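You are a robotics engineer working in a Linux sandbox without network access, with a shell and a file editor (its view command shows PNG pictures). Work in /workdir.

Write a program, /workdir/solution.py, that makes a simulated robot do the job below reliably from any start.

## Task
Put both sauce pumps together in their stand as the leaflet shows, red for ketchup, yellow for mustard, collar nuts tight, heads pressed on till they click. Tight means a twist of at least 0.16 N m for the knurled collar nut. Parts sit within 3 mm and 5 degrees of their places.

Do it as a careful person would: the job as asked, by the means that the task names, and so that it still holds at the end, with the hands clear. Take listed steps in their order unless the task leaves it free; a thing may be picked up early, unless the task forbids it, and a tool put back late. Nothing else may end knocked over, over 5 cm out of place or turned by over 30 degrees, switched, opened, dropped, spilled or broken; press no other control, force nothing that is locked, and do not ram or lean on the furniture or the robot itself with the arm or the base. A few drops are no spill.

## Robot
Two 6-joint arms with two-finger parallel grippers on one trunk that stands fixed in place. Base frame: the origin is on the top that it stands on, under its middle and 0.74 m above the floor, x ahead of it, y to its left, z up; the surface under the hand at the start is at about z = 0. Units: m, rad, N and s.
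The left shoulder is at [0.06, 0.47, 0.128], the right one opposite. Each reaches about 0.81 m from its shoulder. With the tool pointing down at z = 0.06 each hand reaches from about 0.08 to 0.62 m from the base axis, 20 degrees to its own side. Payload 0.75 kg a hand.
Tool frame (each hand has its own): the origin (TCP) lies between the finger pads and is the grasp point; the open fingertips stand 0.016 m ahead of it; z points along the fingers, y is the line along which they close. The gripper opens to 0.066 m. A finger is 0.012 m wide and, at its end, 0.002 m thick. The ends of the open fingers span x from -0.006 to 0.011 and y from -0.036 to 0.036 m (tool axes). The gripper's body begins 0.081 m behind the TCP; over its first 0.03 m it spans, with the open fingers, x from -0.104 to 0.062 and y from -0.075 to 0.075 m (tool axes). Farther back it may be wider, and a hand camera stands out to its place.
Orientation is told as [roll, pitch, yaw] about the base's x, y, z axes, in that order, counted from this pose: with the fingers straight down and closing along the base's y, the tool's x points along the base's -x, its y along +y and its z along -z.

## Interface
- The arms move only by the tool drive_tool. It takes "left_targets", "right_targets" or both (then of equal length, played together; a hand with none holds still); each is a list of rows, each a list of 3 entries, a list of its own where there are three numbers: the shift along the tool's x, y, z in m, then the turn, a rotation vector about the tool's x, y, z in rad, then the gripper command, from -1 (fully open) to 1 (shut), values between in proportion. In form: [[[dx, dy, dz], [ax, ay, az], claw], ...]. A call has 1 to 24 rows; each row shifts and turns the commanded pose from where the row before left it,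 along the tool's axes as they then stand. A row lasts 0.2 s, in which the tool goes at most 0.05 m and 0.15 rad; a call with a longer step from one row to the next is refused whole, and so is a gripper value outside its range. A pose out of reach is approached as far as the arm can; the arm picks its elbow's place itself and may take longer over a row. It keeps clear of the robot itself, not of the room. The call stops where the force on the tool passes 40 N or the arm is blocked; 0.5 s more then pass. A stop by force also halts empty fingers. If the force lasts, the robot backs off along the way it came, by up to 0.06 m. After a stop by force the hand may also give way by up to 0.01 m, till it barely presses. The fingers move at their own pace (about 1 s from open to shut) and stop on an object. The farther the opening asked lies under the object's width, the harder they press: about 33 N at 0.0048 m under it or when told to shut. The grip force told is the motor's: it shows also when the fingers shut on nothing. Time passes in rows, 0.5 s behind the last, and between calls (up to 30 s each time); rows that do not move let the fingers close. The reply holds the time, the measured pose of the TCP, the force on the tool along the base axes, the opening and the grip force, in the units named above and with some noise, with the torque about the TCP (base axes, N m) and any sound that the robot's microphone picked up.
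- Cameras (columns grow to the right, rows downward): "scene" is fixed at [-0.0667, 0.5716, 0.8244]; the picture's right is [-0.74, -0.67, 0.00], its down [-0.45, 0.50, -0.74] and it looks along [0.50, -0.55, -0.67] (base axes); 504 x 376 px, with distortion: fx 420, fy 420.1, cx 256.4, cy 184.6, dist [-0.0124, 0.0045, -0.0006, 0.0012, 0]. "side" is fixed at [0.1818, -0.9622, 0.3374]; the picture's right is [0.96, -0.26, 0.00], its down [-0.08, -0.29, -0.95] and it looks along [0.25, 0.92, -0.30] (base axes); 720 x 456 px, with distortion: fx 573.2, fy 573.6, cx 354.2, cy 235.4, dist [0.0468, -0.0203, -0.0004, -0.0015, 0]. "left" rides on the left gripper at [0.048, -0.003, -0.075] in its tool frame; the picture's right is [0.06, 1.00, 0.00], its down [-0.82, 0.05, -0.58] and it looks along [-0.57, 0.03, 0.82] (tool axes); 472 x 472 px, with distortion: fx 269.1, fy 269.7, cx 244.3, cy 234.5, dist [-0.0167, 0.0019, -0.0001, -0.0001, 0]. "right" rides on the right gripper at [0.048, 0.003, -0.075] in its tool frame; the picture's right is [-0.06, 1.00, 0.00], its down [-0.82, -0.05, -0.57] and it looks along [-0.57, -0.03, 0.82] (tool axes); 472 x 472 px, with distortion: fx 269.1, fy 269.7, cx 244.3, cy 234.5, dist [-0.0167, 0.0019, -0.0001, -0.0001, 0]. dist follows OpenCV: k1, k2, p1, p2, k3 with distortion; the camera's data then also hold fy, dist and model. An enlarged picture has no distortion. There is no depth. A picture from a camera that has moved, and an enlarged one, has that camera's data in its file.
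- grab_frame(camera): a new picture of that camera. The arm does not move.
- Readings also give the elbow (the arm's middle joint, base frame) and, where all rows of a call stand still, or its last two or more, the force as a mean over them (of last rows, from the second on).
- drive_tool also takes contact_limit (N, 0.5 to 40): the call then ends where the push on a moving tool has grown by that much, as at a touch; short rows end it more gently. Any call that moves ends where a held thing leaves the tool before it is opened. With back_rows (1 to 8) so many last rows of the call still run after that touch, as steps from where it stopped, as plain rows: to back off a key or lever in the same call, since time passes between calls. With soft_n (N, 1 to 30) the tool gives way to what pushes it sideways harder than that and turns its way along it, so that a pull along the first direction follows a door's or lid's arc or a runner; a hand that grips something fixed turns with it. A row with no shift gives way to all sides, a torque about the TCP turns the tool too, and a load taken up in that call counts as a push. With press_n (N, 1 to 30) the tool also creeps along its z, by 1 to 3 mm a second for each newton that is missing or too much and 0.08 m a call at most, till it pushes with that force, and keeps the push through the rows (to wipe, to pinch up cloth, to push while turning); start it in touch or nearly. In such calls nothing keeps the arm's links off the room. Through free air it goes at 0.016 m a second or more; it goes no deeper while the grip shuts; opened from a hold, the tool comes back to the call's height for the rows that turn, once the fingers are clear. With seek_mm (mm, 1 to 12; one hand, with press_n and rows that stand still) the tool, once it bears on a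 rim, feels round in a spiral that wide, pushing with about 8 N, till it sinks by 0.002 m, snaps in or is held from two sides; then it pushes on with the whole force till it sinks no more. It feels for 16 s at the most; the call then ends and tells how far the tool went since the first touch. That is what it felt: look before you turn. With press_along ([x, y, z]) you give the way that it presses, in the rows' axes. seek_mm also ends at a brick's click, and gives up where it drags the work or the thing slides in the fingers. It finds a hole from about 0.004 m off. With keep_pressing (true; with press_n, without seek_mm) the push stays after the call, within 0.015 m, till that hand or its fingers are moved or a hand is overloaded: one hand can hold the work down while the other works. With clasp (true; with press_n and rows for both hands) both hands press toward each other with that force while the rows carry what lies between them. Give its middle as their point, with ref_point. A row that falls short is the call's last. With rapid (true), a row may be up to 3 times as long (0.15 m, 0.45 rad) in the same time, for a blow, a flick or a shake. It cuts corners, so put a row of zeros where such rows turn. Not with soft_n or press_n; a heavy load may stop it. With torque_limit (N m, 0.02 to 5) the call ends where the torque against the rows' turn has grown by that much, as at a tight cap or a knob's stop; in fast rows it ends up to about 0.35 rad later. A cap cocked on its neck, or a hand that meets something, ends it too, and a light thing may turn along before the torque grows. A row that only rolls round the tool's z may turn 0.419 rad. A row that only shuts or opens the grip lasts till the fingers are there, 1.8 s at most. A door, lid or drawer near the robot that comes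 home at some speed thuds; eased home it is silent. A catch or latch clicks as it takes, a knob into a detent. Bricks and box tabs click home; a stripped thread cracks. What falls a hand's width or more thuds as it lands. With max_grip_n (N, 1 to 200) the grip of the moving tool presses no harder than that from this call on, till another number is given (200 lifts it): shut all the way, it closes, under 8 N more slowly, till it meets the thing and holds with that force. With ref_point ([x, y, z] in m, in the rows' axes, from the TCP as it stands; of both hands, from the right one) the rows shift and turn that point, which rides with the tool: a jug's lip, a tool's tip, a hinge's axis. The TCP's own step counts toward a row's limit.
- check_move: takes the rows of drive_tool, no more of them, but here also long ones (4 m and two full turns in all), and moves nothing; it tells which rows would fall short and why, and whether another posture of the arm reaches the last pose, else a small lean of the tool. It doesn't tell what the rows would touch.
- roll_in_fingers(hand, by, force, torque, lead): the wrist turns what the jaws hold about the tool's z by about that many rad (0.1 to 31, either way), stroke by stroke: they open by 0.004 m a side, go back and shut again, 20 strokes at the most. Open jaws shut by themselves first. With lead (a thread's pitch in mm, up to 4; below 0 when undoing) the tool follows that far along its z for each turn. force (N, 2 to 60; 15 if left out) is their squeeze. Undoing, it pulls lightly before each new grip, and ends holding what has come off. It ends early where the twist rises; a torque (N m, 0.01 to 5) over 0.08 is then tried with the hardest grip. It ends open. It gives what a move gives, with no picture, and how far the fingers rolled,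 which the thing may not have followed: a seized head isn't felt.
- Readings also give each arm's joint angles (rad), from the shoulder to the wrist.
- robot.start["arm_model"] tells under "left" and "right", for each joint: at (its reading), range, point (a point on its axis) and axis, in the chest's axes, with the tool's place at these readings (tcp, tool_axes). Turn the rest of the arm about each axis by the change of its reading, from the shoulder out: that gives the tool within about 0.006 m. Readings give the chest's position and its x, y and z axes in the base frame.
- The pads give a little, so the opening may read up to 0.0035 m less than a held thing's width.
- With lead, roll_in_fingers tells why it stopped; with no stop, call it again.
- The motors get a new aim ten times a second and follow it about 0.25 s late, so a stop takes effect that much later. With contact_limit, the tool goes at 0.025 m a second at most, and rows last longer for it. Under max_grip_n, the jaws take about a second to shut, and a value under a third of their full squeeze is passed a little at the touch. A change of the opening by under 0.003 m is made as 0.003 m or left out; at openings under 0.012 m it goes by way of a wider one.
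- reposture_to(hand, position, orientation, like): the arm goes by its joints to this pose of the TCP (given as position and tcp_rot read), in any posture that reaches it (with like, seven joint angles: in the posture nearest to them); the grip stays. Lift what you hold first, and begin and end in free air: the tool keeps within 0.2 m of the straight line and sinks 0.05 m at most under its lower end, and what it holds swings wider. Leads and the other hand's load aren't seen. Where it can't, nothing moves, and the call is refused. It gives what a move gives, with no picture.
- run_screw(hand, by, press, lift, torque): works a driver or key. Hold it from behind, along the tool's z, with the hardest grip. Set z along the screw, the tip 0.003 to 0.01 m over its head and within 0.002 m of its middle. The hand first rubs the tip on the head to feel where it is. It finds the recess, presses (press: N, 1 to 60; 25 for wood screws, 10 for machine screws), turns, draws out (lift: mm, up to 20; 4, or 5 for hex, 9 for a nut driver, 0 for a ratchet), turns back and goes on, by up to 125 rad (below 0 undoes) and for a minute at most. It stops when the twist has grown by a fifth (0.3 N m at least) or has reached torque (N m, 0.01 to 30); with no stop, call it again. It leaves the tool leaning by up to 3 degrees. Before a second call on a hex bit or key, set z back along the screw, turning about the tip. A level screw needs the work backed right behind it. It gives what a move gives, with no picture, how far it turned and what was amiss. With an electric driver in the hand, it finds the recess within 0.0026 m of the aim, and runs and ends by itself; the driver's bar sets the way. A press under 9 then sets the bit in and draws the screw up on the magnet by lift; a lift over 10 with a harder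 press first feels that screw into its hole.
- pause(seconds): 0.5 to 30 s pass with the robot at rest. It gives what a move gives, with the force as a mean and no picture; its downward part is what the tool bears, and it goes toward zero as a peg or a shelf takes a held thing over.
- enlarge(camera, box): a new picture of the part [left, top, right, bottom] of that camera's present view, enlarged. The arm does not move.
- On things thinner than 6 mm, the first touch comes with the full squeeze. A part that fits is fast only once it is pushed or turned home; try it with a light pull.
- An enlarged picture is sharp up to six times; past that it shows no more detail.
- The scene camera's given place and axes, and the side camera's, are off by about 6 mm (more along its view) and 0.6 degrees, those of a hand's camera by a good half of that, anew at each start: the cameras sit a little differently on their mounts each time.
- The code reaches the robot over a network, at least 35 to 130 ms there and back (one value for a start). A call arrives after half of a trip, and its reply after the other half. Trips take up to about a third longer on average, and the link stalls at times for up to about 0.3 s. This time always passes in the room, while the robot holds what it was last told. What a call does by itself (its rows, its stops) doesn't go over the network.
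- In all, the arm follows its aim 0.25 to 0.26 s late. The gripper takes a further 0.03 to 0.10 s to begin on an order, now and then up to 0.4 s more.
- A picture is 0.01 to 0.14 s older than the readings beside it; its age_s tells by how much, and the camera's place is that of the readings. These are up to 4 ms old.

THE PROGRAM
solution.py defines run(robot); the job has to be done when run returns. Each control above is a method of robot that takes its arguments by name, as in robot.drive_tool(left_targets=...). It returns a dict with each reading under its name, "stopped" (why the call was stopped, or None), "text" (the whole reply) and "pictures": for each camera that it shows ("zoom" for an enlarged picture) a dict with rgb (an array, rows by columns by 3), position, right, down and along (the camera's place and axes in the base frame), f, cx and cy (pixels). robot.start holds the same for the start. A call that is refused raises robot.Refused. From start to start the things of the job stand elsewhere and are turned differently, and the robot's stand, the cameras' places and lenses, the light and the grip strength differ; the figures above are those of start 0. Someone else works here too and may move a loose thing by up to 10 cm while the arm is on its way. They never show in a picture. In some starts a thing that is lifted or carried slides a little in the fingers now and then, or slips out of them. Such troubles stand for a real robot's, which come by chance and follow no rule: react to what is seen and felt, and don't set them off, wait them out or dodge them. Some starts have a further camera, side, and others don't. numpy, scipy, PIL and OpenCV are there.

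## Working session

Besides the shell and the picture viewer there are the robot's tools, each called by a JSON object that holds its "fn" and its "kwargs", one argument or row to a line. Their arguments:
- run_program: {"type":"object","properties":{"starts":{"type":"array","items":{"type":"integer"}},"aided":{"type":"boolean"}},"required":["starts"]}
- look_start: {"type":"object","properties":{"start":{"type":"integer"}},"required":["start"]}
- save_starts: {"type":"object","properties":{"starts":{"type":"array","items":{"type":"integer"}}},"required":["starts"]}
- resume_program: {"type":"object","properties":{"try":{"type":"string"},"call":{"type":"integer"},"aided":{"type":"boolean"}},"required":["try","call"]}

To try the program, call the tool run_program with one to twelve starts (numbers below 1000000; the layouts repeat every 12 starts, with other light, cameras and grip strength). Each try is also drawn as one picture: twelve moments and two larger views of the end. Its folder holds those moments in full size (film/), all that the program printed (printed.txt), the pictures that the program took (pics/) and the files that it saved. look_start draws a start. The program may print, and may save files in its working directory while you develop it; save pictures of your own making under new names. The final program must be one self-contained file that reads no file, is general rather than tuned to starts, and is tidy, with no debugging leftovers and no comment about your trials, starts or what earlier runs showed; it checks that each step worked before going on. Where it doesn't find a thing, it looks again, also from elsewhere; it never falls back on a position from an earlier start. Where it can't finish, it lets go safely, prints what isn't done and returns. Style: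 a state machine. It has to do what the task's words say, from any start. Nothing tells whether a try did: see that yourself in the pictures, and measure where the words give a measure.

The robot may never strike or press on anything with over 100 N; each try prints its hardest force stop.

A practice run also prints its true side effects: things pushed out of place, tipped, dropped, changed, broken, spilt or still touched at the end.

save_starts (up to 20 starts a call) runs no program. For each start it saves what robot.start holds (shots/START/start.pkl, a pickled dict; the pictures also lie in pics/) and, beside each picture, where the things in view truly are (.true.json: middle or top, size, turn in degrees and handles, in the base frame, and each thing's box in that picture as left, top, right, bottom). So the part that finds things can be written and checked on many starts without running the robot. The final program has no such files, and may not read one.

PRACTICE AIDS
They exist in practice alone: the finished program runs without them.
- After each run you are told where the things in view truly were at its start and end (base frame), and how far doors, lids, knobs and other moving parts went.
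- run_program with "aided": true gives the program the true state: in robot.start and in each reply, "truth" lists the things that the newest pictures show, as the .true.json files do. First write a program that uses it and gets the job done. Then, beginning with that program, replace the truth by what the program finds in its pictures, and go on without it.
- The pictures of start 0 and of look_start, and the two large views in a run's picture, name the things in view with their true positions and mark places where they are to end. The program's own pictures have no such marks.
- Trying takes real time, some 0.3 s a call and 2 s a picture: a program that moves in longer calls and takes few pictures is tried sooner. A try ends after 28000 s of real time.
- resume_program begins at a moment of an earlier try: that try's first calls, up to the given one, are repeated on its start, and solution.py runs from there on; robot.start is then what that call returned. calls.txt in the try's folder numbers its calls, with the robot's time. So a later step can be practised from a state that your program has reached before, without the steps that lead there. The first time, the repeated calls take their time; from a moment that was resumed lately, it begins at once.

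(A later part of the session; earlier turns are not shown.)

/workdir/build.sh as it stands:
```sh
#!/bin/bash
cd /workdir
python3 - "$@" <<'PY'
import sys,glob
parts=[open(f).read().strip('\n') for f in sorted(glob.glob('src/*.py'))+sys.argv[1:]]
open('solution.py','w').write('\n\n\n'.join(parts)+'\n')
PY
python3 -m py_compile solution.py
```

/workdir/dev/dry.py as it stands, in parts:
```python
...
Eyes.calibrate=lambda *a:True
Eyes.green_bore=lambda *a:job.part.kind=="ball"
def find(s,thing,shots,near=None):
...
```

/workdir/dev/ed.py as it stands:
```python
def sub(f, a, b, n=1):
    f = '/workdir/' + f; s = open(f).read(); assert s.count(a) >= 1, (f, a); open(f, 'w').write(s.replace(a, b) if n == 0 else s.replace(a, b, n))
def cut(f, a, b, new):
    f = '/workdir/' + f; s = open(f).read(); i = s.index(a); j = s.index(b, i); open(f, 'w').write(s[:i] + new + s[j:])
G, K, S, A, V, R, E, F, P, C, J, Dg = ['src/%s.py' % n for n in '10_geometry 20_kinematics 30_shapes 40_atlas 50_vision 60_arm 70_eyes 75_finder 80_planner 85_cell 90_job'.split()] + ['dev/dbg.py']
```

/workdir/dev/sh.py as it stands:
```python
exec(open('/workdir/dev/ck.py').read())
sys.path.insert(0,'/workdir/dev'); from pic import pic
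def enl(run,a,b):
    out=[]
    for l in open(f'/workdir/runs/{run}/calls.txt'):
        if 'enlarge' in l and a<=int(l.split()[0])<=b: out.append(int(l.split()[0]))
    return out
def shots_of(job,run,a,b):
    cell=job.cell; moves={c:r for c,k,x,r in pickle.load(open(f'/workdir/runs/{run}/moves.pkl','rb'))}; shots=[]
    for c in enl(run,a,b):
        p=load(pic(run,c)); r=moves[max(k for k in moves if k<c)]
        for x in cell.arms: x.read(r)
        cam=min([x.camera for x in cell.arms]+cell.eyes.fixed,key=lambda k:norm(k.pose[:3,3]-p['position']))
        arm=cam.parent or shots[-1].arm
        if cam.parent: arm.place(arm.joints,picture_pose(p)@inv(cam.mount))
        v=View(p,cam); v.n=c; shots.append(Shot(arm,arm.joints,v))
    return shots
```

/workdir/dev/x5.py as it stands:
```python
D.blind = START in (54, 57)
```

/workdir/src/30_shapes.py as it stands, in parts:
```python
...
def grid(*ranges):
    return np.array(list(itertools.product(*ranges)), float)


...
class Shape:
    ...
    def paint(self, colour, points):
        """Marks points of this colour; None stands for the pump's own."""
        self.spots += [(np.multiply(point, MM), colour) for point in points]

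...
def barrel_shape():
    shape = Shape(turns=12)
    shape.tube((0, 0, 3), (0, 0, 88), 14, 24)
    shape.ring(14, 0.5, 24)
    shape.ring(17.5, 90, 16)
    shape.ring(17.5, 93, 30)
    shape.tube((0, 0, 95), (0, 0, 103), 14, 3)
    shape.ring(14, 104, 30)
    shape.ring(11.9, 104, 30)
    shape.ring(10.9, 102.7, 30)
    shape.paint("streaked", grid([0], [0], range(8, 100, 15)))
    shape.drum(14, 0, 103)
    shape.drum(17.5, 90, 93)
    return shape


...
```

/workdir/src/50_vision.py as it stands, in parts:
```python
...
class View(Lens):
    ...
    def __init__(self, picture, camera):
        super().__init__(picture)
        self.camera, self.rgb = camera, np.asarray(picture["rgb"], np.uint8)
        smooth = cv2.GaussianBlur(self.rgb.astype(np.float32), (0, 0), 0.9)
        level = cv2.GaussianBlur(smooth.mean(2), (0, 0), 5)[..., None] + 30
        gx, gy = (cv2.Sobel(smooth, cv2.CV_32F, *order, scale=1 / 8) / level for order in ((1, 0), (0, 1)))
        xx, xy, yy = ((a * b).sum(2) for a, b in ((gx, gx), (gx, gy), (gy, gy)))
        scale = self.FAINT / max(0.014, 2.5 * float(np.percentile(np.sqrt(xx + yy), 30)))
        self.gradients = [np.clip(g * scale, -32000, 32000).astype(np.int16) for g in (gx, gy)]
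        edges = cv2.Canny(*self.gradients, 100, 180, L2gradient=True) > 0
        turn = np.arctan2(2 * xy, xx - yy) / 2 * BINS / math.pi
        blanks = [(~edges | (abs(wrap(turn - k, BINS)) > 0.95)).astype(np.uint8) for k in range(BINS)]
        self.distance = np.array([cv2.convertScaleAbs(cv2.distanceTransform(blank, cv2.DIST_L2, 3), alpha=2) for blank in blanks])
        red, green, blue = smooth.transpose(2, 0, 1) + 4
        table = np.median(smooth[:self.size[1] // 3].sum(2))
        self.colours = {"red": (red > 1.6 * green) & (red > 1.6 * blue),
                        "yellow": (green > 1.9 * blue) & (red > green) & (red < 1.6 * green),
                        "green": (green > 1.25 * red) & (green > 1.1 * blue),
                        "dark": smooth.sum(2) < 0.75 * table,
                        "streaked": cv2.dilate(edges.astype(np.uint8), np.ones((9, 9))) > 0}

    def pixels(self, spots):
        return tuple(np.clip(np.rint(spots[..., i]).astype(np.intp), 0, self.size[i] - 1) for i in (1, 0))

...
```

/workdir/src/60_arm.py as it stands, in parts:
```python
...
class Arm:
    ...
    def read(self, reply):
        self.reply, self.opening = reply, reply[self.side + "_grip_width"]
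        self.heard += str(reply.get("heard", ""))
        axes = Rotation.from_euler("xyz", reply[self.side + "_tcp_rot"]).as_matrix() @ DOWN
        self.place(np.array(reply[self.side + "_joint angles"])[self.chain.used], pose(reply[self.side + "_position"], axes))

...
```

View /tmp/m.png

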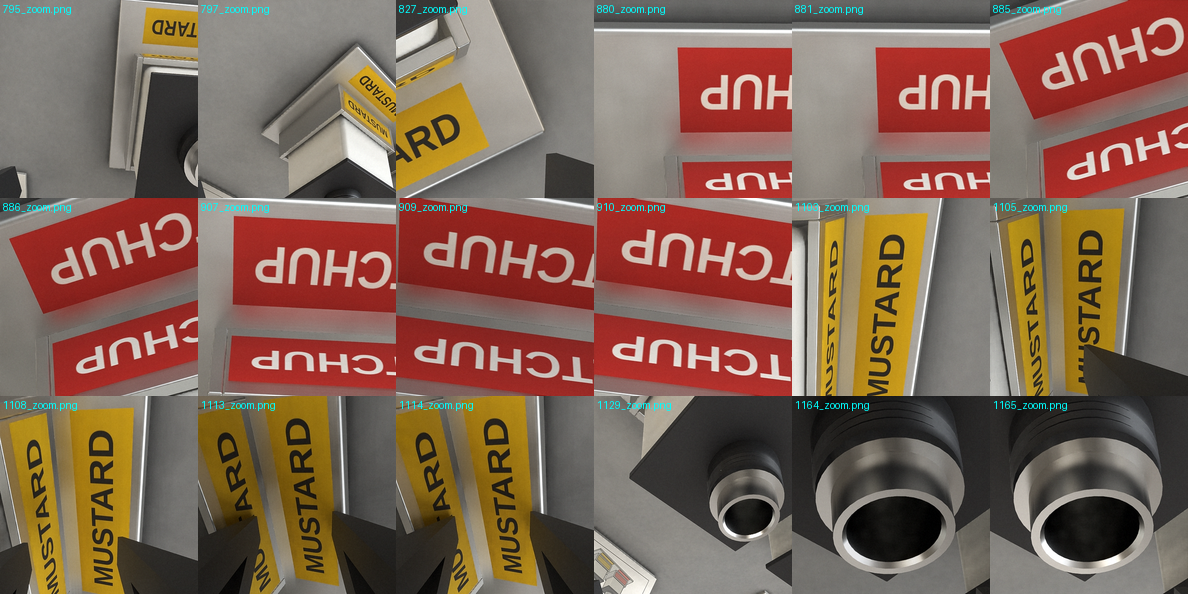

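```bash
cd /workdir && python3 - <<'E'
exec(open('dev/ed.py').read())
sub(V,'''np.ones((9, 9))) > 0}
''','''np.ones((9, 9))) > 0}
        printed = cv2.dilate((self.colours["red"] | self.colours["yellow"]).astype(np.uint8), np.ones((15, 15))) > 0
        self.colours["steel"] = self.colours["streaked"] & ~printed
''')
sub(S,'shape.paint("streaked", grid([0]','shape.paint("steel", grid([0]',0)
E
grep -n '"steel"\|"streaked"' src/*.py | cut -c1-120; cat dev/m8.py; grep -E "pin_down.*(spring|barrel)" -B0 runs/03[89]*/log.txt runs/04*/log.txt | cut -c1-170; for r in $(grep -lE "pin_down.*(spring|barrel)" runs/03[89]*/log.txt); do d=$(dirname $r); echo $d $(ls $d/ck | tail -6) $(ls $d/pics 2>/dev/null| wc -l); done; df -h . | tail -1
```

```text
src/30_shapes.py:183:    shape.paint("steel", grid([0], [0], range(8, 100, 15)))
src/30_shapes.py:202:    shape.paint("steel", grid([0], [0], range(4, 56, 8)))
src/30_shapes.py:259:    shape.paint("streaked", apply(board, grid((-150, 150), (140, 230), [0])))
src/50_vision.py:71:                        "streaked": cv2.dilate(edges.astype(np.uint8), np.ones((9, 9))) > 0}
src/50_vision.py:73:        self.colours["steel"] = self.colours["streaked"] & ~printed
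# m8.py RUN:CALL[:k] ... -> pin_down candidates for the k-th examine after that search checkpoint
exec(open('/workdir/dev/sh.py').read())
import re
_m=Finder.merit
for spec in sys.argv[1:]:
    run,c,*k=spec.split(':'); c=int(c); k=int(k[0]) if k else 0
    log=open(f'/workdir/runs/{run}/log.txt').read(); seg=log[log.index(f'STATE search c{c} '):]; end=int(re.search(r'STATE \w+ c(\d+)',seg[10:]).group(1))
    job=ck(run,c); part=job.lost or job.part; f=job.cell.finder; part.fallen=True
    calls=enl(run,c,min(end,c+95)); idx=[]
    for i,n in enumerate(calls):
        p=json.load(open(pic(run,n)[:-4]+'.json'))
        if norm(job.cell.eyes.fixed[0].pose[:3,3]-p['position'])<.05: idx.append(i)
    i=idx[k]
    shots=shots_of(job,run,calls[i-2],calls[i+len(job.cell.eyes.fixed)-1]); s=shots[1]; s.arm.stand_at(s.joints); cam=s.arm.camera.pose
    ray=cam[:3,:3]@s.view.rays(s.view.size/2); place=cam[:3,3]-ray*(cam[2,3]-.015)/ray[2]
    part.settle(None,flat(*place[:2]),loose(.01,.1)); ms=[]
    def merit(s,*a):
        m=_m(s,*a); ms.append((round(float(m),2),round(lean(part.pose)/DEG),round(apply(part.pose,part.shape.cloud)[:,2].min()*1e3))); return m
    Finder.merit=merit
    t=time.process_time(); r=f.pin_down(part,shots); ms.sort(reverse=True); top=[]
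    for m in ms:
        if all(abs(m[1]-o[1])>8 or abs(m[2]-o[2])>4 for o in top): top.append(m)
    print(spec,part.kind,[s.view.n for s in shots],r,'lean %.0f'%(lean(part.pose)/DEG),apply(part.pose,part.shape.middle())*1e3,len(ms),top[:5],'cpu %.0f'%(time.process_time()-t),flush=True)
runs/038_start43/log.txt:   pin_down the red pump's spring 4 True [ 498.6 -132.2    8.8] yaw -37 lean 87 cpu 9.6
--
runs/038_start45/log.txt:   pin_down the yellow pump's spring 4 True [ 438.  -445.3   11.2] yaw 179 lean 23 cpu 8.2
--
runs/038_start45/log.txt:   pin_down the yellow pump's spring 4 True [ 403.3 -462.    -7.4] yaw -93 lean 89 cpu 7.4
--
runs/039_start44/log.txt:   pin_down the yellow pump's spring 4 True [ 524.7 -138.3    6.4] yaw 159 lean 87 cpu 9.0
--
runs/039_start45/log.txt:   pin_down the red pump's barrel 4 True [434.7 197.   13.3] yaw -165 lean 89 cpu 7.6
--
runs/042_start54/log.txt:   pin_down the red pump's barrel 3 True [460.7  83.5   4.4] yaw 23 lean 0 cpu 8.9
--
runs/042_start54/log.txt:   pin_down the yellow pump's spring 3 False [ 467.9 -464.6    9.7] yaw -176 lean 90 cpu 5.2
--
runs/042_start54/log.txt:   pin_down the yellow pump's spring 3 True [ 429.8 -350.1    4.9] yaw -0 lean 1 cpu 9.5
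--
runs/042_start55/log.txt:   pin_down the yellow pump's barrel 4 True [ 456.8 -419.4    5.1] yaw 0 lean 0 cpu 8.9
--
runs/042_start57/log.txt:   pin_down the red pump's barrel 3 False [620.9 345.5  17.5] yaw -90 lean 90 cpu 5.5
--
runs/042_start57/log.txt:   pin_down the red pump's barrel 3 True [464.3 162.8   5.1] yaw 0 lean 0 cpu 10.8
runs/038_start43 0152.pkl 0171.pkl 0175.pkl 0185.pkl 0219.pkl 0257.pkl 228
runs/038_start45 0240.pkl 0243.pkl 0246.pkl 0249.pkl 0252.pkl 0254.pkl 228
runs/039_start44 0287.pkl 0291.pkl 0301.pkl 0333.pkl 0366.pkl 0397.pkl 362
runs/039_start45 0121.pkl 0141.pkl 0145.pkl 0155.pkl 0190.pkl 0225.pkl 192
/dev/vda        252G   10G   72G  13% /
```

```bash
cd /workdir && for r in 038_start43 038_start45 039_start44 039_start45; do grep -E "STATE search.*(spring|barrel)" runs/$r/log.txt | head -1 | awk -v r=$r '{print r":"substr($3,2)}'; done > /tmp/specs; cat /tmp/specs; timeout 550 python3 dev/m8.py $(cat /tmp/specs) 2>&1 | cut -c1-260; cat dev/x6.py
```

```text
038_start43:175
038_start45:193
039_start44:291
039_start45:145
038_start43:175 spring [181, 183, 184, 185] True lean 86 [ 489.7 -159.1   10.5] 44 [(0.67, 94, -1), (0.6, 82, -5), (0.54, 70, -10), (0.51, 108, -6), (0.5, 134, -11)] cpu 13
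038_start45:193 spring [199, 201, 202, 203] True lean 23 [ 427.4 -447.1   37.6] 55 [(0.85, 23, 8), (0.81, 163, 14), (0.78, 21, 15), (0.77, 153, 15), (0.73, 26, 3)] cpu 13
039_start44:291 spring [297, 299, 300, 301] True lean 89 [ 504.6 -158.1    8.2] 48 [(0.7, 89, -2), (0.61, 98, -5), (0.6, 96, -11), (0.59, 82, -8), (0.59, 75, -13)] cpu 15
039_start45:145 barrel [151, 153, 154, 155] True lean 88 [427.  248.   14.7] 23 [(0.72, 88, -2), (0.41, 80, -8), (0.41, 79, -18), (0.35, 120, -13), (0.34, 99, 6)] cpu 13
D.tests = {41: 'rhead yjar', 42: 'yhead rpiston', 43: 'yhead rlid', 44: 'rhead yspring', 45: 'yhead rbarrel', 46: 'rhead ylid'}[START].split()
D.rng = np.random.default_rng(START + 1); D.dropped = set(); D.stood = 0; D.cur = None
def _choose6(self):
    checkpoint(self)
    if D.cur is None or D.cur in D.dropped and D.stood >= 1:
        if D.cur: print('RECOVERED', D.cur)
        if not D.tests: return self.finish
        t = D.tests.pop(0); D.cur = self.part = self.parts[t[1:], {'r': 'red', 'y': 'yellow'}[t[0]]]; D.stood = 0; self.troubles = 0
    say('STATE choose c%d cpu%.0f' % (D.calls, time.process_time()), self.part, 'lean %.0f' % (lean(self.part.pose) / DEG))
    p = self.planner()
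    D.upright = lean(self.part.pose) < .5 or self.part.kind == 'ball'
    ways = p.spots(4)
    self.arm, self.grip, self.way = p.plan(max(ways, key=lambda w: norm(w[-1].at()[:2, 3] - self.part.pose[:2, 3])), relay=self.part.kind != 'ball')
    return self.reach
Job.choose = _choose6
_verify6 = Job.verify
def _verify7(self):
    r = _verify6(self)
    if D.upright: D.stood += 1
    return r
Job.verify = _verify7
_give6 = Job.give_up
def _give7(self):
    _give6(self); print('GAVE UP', D.cur); D.cur = self.lost = None; return self.choose
Job.give_up = _give7
_travel = Cell.travel
def _travel2(self, arm, goal):
    if arm.held and arm.held not in D.dropped:
        D.dropped.add(arm.held); high = self.first_free(arm, (shifted(goal, Z * z) for z in (.1, .07, .04, 0)))
        way = [arm.joints] + self.space(arm).route(arm, goal if high is None else high)
        f = D.rng.uniform(.4, .9) * (len(way) - 1); k = int(f)
        arm.drive(way[1:k + 1] + [way[k] + (way[k + 1] - way[k]) * (f - k)], pace=.04)
        say('DROP', arm.held, arm.held.pose[:3, 3] * 1e3)
        arm.open_to(min(arm.opening + .016, .066)); arm.call(arm.still(10)); arm.shut(20); arm.camera.view(); self.eyes.fixed and self.eyes.fixed[0].view()
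        for t in D.truth:
            if t['name'].split()[-1] == arm.held.kind: say('  LANDED', t['name'], t['centre'], t.get('tilt'), t.get('yaw'))
        raise Trouble('dropped on purpose')
    _travel(self, arm, goal)
Cell.travel = _travel2
```

```bash
cd /workdir && echo 'D.blind = START in (66,)' > dev/x5.py; ./build.sh && timeout 500 python3 dev/dry.py 1 2>&1 | tail -3 | cut -c1-200; ./build.sh dev/dbg.py dev/x5.py; rm -rf bak/src_046; cp -r src bak/src_046
```

```text
  File "<string>", line 1162, in bare_ball
  File "<string>", line 1160, in rings
AttributeError: 'NoneType' object has no attribute 'pixels'
```

{"fn": "run_program", "kwargs": {
  "starts": [60,61,65,66,67,68],
  "aided": true
}}

```text
start 60: the program ran to its end; ended at 1832 s after 1314 calls; force stops 0; side effects: none; picture: runs/046_start60/film.png
truly, at the start (base frame, m): pump stand middle [0.375, -0.144, 0.021], turned -85.0 degrees; sauce jar middle [0.378, 0.032, 0.04], turned -84.0 degrees; jar lid middle [0.213, 0.03, 0.014], turned -100.0 degrees; pump barrel middle [0.508, 0.196, 0.057], turned -85.0 degrees; valve ball middle [0.52, 0.056, 0.022], turned -85.0 degrees; pump spring middle [0.512, 0.146, 0.033], turned -85.0 degrees; red piston middle [0.516, 0.1, 0.049], turned -85.0 degrees; sauce jar middle [0.391, -0.323, 0.04], turned -77.0 degrees; jar lid middle [0.191, -0.341, 0.014], turned -76.0 degrees; pump barrel middle [0.502, -0.486, 0.057], turned -89.0 degrees; valve ball middle [0.498, -0.346, 0.022], turned -89.0 degrees; pump spring middle [0.501, -0.436, 0.033], turned -89.0 degrees; yellow piston middle [0.5, -0.39, 0.049], turned -89.0 degrees; knurled collar nut middle [0.366, 0.139, 0.013], turned -64.0 degrees; red pump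 head middle [0.2, 0.165, 0.012], turned -80.0 degrees; knurled collar nut middle [0.365, -0.489, 0.013], turned -108.0 degrees
truly, at the end (base frame, m): pump stand middle [0.375, -0.144, 0.021], turned -85.0 degrees; sauce jar middle [0.38, -0.087, 0.049], turned -86.0 degrees; jar lid middle [0.38, -0.087, 0.096], turned -86.0 degrees; pump barrel middle [0.381, -0.087, 0.071], turned -62.0 degrees; valve ball middle [0.381, -0.087, 0.029], turned 49.0 degrees; pump spring middle [0.38, -0.087, 0.051], turned -106.0 degrees; red piston middle [0.381, -0.087, 0.123], turned -41.0 degrees; sauce jar middle [0.39, -0.199, 0.049], turned -86.0 degrees; jar lid middle [0.39, -0.2, 0.096], turned -85.0 degrees; pump barrel middle [0.39, -0.199, 0.071], turned -25.0 degrees; pump spring middle [0.39, -0.198, 0.051], turned 14.0 degrees; yellow piston middle [0.39, -0.199, 0.123], turned -54.0 degrees; knurled collar nut middle [0.38, -0.087, 0.114], turned -74.0 degrees; red pump head middle [0.359, -0.089, 0.166], turned -84.0 degrees; knurled collar nut middle [0.39, -0.2, 0.114], turned -70.0 degrees; yellow pump head middle [0.368, -0.201, 0.167], turned -84.0 degrees
trouble: the left arm can't reach there
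trouble: the red pump's piston doesn't sit right
both pumps are put together

start 61: the program ran to its end; ended at 1451 s after 1135 calls; force stops 0; side effects: none; picture: runs/046_start61/film.png
truly, at the start (base frame, m): pump stand middle [0.403, -0.186, 0.021], turned -73.0 degrees; sauce jar middle [0.368, 0.013, 0.04], turned -92.0 degrees; jar lid middle [0.21, -0.014, 0.014], turned -93.0 degrees; pump barrel middle [0.479, 0.161, 0.057], turned -79.0 degrees; valve ball middle [0.507, 0.024, 0.022], turned -79.0 degrees; pump spring middle [0.489, 0.112, 0.033], turned -79.0 degrees; red piston middle [0.498, 0.067, 0.049], turned -79.0 degrees; sauce jar middle [0.396, -0.389, 0.04], turned -73.0 degrees; jar lid middle [0.233, -0.291, 0.014], turned -67.0 degrees; pump barrel middle [0.559, -0.531, 0.057], turned -68.0 degrees; valve ball middle [0.506, -0.401, 0.022], turned -68.0 degrees; pump spring middle [0.54, -0.485, 0.033], turned -68.0 degrees; yellow piston middle [0.523, -0.442, 0.049], turned -68.0 degrees; knurled collar nut middle [0.359, 0.106, 0.013], turned -79.0 degrees; red pump head middle [0.241, 0.131, 0.012], turned -60.0 degrees; knurled collar nut middle [0.428, -0.523, 0.013], turned -104.0 degrees
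truly, at the end (base frame, m): pump stand middle [0.403, -0.186, 0.021], turned -73.0 degrees; sauce jar middle [0.396, -0.13, 0.049], turned -164.0 degrees; jar lid middle [0.396, -0.13, 0.096], turned -162.0 degrees; pump barrel middle [0.396, -0.13, 0.071], turned -130.0 degrees; valve ball middle [0.396, -0.13, 0.029], turned -120.0 degrees; pump spring middle [0.396, -0.13, 0.051], turned -33.0 degrees; red piston middle [0.396, -0.13, 0.123], turned -101.0 degrees; sauce jar middle [0.43, -0.236, 0.049], turned -73.0 degrees; jar lid middle [0.43, -0.235, 0.096], turned -73.0 degrees; pump barrel middle [0.431, -0.235, 0.071], turned -41.0 degrees; valve ball middle [0.431, -0.235, 0.029], turned 25.0 degrees; pump spring middle [0.431, -0.235, 0.051], turned 9.0 degrees; yellow piston middle [0.431, -0.235, 0.123], turned -37.0 degrees; knurled collar nut middle [0.396, -0.13, 0.114], turned -92.0 degrees; red pump head middle [0.374, -0.136, 0.166], turned -73.0 degrees; knurled collar nut middle [0.43, -0.235, 0.114], turned -102.0 degrees
both pumps are put together

start 65: the program ran to its end; ended at 2474 s after 1808 calls; force stops 0; side effects: none; picture: runs/046_start65/film.png
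truly, at the start (base frame, m): pump stand middle [0.326, -0.21, 0.021], turned -72.0 degrees; sauce jar middle [0.339, 0.009, 0.04], turned -92.0 degrees; jar lid middle [0.132, -0.052, 0.014], turned -86.0 degrees; pump barrel middle [0.427, 0.148, 0.057], turned -66.0 degrees; valve ball middle [0.482, 0.02, 0.022], turned -66.0 degrees; pump spring middle [0.447, 0.102, 0.033], turned -66.0 degrees; red piston middle [0.465, 0.06, 0.049], turned -66.0 degrees; sauce jar middle [0.366, -0.405, 0.04], turned -86.0 degrees; jar lid middle [0.164, -0.31, 0.014], turned -90.0 degrees; pump barrel middle [0.459, -0.518, 0.057], turned -95.0 degrees; valve ball middle [0.471, -0.378, 0.022], turned -95.0 degrees; pump spring middle [0.463, -0.468, 0.033], turned -95.0 degrees; yellow piston middle [0.467, -0.422, 0.049], turned -95.0 degrees; knurled collar nut middle [0.339, 0.104, 0.013], turned -96.0 degrees; red pump head middle [0.194, 0.046, 0.012], turned -113.0 degrees; knurled collar nut middle [0.365, -0.525, 0.013], turned -126.0 degrees
truly, at the end (base frame, m): pump stand middle [0.326, -0.21, 0.021], turned -72.0 degrees; sauce jar middle [0.317, -0.154, 0.049], turned -73.0 degrees; jar lid middle [0.317, -0.154, 0.096], turned -72.0 degrees; pump barrel middle [0.318, -0.155, 0.071], turned -132.0 degrees; valve ball middle [0.318, -0.155, 0.029], turned 149.0 degrees; pump spring middle [0.318, -0.155, 0.051], turned -172.0 degrees; red piston middle [0.318, -0.155, 0.123], turned -72.0 degrees; sauce jar middle [0.353, -0.26, 0.049], turned -72.0 degrees; jar lid middle [0.354, -0.259, 0.096], turned -72.0 degrees; pump barrel middle [0.354, -0.259, 0.071], turned -71.0 degrees; valve ball middle [0.354, -0.259, 0.029], turned 54.0 degrees; pump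 spring middle [0.354, -0.259, 0.051], turned -7.0 degrees; yellow piston middle [0.353, -0.259, 0.123], turned -70.0 degrees; knurled collar nut middle [0.317, -0.154, 0.114], turned -118.0 degrees; red pump head middle [0.297, -0.162, 0.166], turned -71.0 degrees; knurled collar nut middle [0.354, -0.259, 0.114], turned -111.0 degrees
trouble: the red pump's ball is not where it was
trouble: the red pump's ball is not where it was
trouble: the red pump's ball is not where it was
trouble: the red pump's ball is not where it was
trouble: the red pump's ball is not where it was
trouble: the red pump's ball is not where it was
trouble: the red pump's ball is not where it was
both pumps are put together

start 66: the program ran to its end; ended at 1464 s after 1161 calls; force stops 0; side effects: none; picture: runs/046_start66/film.png
truly, at the start (base frame, m): pump stand middle [0.271, -0.207, 0.021], turned -93.0 degrees; sauce jar middle [0.332, 0.027, 0.04], turned -85.0 degrees; jar lid middle [0.129, -0.099, 0.014], turned -99.0 degrees; pump barrel middle [0.456, 0.084, 0.057], turned -101.0 degrees; valve ball middle [0.43, -0.053, 0.022], turned -101.0 degrees; pump spring middle [0.447, 0.035, 0.033], turned -101.0 degrees; red piston middle [0.438, -0.01, 0.049], turned -101.0 degrees; sauce jar middle [0.334, -0.407, 0.04], turned -93.0 degrees; jar lid middle [0.225, -0.39, 0.014], turned -101.0 degrees; pump barrel middle [0.427, -0.4, 0.057], turned -87.0 degrees; valve ball middle [0.419, -0.26, 0.022], turned -87.0 degrees; pump spring middle [0.424, -0.35, 0.033], turned -87.0 degrees; yellow piston middle [0.421, -0.304, 0.049], turned -87.0 degrees; knurled collar nut middle [0.338, 0.131, 0.013], turned -79.0 degrees; red pump head middle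 [0.219, 0.095, 0.012], turned -93.0 degrees; knurled collar nut middle [0.433, -0.508, 0.013], turned -92.0 degrees
truly, at the end (base frame, m): pump stand middle [0.271, -0.204, 0.021], turned -93.0 degrees; sauce jar middle [0.284, -0.149, 0.049], turned -4.0 degrees; jar lid middle [0.284, -0.149, 0.096], turned -94.0 degrees; pump barrel middle [0.283, -0.149, 0.071], turned -89.0 degrees; valve ball middle [0.283, -0.149, 0.029], turned -38.0 degrees; pump spring middle [0.283, -0.148, 0.051], turned -98.0 degrees; red piston middle [0.283, -0.149, 0.123], turned -89.0 degrees; sauce jar middle [0.278, -0.26, 0.049], turned -94.0 degrees; jar lid middle [0.278, -0.26, 0.096], turned 176.0 degrees; pump barrel middle [0.278, -0.259, 0.071], turned -62.0 degrees; valve ball middle [0.278, -0.259, 0.029], turned 84.0 degrees; pump spring middle [0.279, -0.259, 0.051], turned -124.0 degrees; yellow piston middle [0.279, -0.259, 0.123], turned -62.0 degrees; knurled collar nut middle [0.284, -0.149, 0.114], turned -113.0 degrees; red pump head middle [0.261, -0.147, 0.166], turned -94.0 degrees; knurled collar nut middle [0.278, -0.26, 0.114], turned -52.0 degrees
trouble: the right arm was stopped: stopped in row 7 (right hand): the held thing left the tool; the commanded
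trouble: the right arm was stopped: stopped in row 7 (right hand): the held thing left the tool; the commanded
both pumps are put together

start 67: the program ran to its end; ended at 1473 s after 1132 calls; force stops 0; side effects: none; picture: runs/046_start67/film.png
truly, at the start (base frame, m): pump stand middle [0.279, -0.183, 0.021], turned -85.0 degrees; sauce jar middle [0.35, -0.005, 0.04], turned -93.0 degrees; jar lid middle [0.133, -0.029, 0.014], turned -105.0 degrees; pump barrel middle [0.449, 0.073, 0.057], turned -97.0 degrees; valve ball middle [0.431, -0.065, 0.022], turned -97.0 degrees; pump spring middle [0.443, 0.024, 0.033], turned -97.0 degrees; red piston middle [0.437, -0.022, 0.049], turned -97.0 degrees; sauce jar middle [0.337, -0.391, 0.04], turned -56.0 degrees; jar lid middle [0.205, -0.387, 0.014], turned -54.0 degrees; pump barrel middle [0.458, -0.417, 0.057], turned -91.0 degrees; valve ball middle [0.461, -0.277, 0.022], turned -91.0 degrees; pump spring middle [0.459, -0.367, 0.033], turned -91.0 degrees; yellow piston middle [0.46, -0.321, 0.049], turned -91.0 degrees; knurled collar nut middle [0.326, 0.123, 0.013], turned -109.0 degrees; red pump head middle [0.11, 0.065, 0.012], turned -86.0 degrees; knurled collar nut middle [0.459, -0.518, 0.013], turned -74.0 degrees
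truly, at the end (base frame, m): pump stand middle [0.279, -0.183, 0.021], turned -85.0 degrees; sauce jar middle [0.283, -0.126, 0.049], turned -86.0 degrees; jar lid middle [0.283, -0.126, 0.096], turned -86.0 degrees; pump barrel middle [0.283, -0.125, 0.071], turned -88.0 degrees; valve ball middle [0.283, -0.125, 0.029], turned -51.0 degrees; pump spring middle [0.283, -0.125, 0.051], turned -123.0 degrees; red piston middle [0.283, -0.126, 0.123], turned -94.0 degrees; sauce jar middle [0.294, -0.237, 0.049], turned -85.0 degrees; jar lid middle [0.294, -0.236, 0.096], turned 5.0 degrees; pump barrel middle [0.294, -0.237, 0.071], turned -55.0 degrees; valve ball middle [0.294, -0.237, 0.029], turned 91.0 degrees; pump spring middle [0.294, -0.237, 0.051], turned -123.0 degrees; yellow piston middle [0.294, -0.236, 0.123], turned -85.0 degrees; knurled collar nut middle [0.283, -0.126, 0.114], turned -150.0 degrees; red pump head middle [0.262, -0.127, 0.167], turned -85.0 degrees; knurled collar nut middle [0.294, -0.236, 0.114], turned -62.0 degrees
both pumps are put together

start 68: the program ran to its end; ended at 1809 s after 1239 calls; force stops 0; side effects: none; picture: runs/046_start68/film.png
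truly, at the start (base frame, m): pump stand middle [0.399, -0.15, 0.021], turned -87.0 degrees; sauce jar middle [0.378, 0.024, 0.04], turned -86.0 degrees; jar lid middle [0.259, 0.036, 0.014], turned -100.0 degrees; pump barrel middle [0.464, 0.16, 0.057], turned -84.0 degrees; valve ball middle [0.478, 0.021, 0.022], turned -84.0 degrees; pump spring middle [0.469, 0.11, 0.033], turned -84.0 degrees; red piston middle [0.473, 0.064, 0.049], turned -84.0 degrees; sauce jar middle [0.365, -0.372, 0.04], turned -88.0 degrees; jar lid middle [0.241, -0.252, 0.014], turned -56.0 degrees; pump barrel middle [0.499, -0.443, 0.057], turned -81.0 degrees; valve ball middle [0.476, -0.305, 0.022], turned -81.0 degrees; pump spring middle [0.491, -0.393, 0.033], turned -81.0 degrees; yellow piston middle [0.483, -0.348, 0.049], turned -81.0 degrees; knurled collar nut middle [0.362, 0.143, 0.013], turned -91.0 degrees; red pump head middle [0.228, 0.179, 0.012], turned -115.0 degrees; knurled collar nut middle [0.378, -0.509, 0.013], turned -98.0 degrees
truly, at the end (base frame, m): pump stand middle [0.399, -0.15, 0.021], turned -87.0 degrees; sauce jar middle [0.406, -0.093, 0.049], turned -88.0 degrees; jar lid middle [0.407, -0.092, 0.096], turned -88.0 degrees; pump barrel middle [0.407, -0.092, 0.071], turned -132.0 degrees; valve ball middle [0.407, -0.092, 0.029], turned 42.0 degrees; pump spring middle [0.407, -0.092, 0.051], turned -117.0 degrees; red piston middle [0.407, -0.092, 0.123], turned -126.0 degrees; sauce jar middle [0.412, -0.205, 0.049], turned -88.0 degrees; jar lid middle [0.412, -0.205, 0.096], turned -87.0 degrees; pump barrel middle [0.412, -0.205, 0.071], turned -30.0 degrees; valve ball middle [0.412, -0.205, 0.029], turned -83.0 degrees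; pump spring middle [0.412, -0.206, 0.051], turned 15.0 degrees; yellow piston middle [0.412, -0.205, 0.123], turned -68.0 degrees; knurled collar nut middle [0.407, -0.092, 0.114], turned -111.0 degrees; red pump head middle [0.384, -0.092, 0.166], turned -87.0 degrees; knurled collar nut middle [0.412, -0.205, 0.114], turned -70.0 degrees
trouble: the red pump's lid is not where it was
both pumps are put together
```

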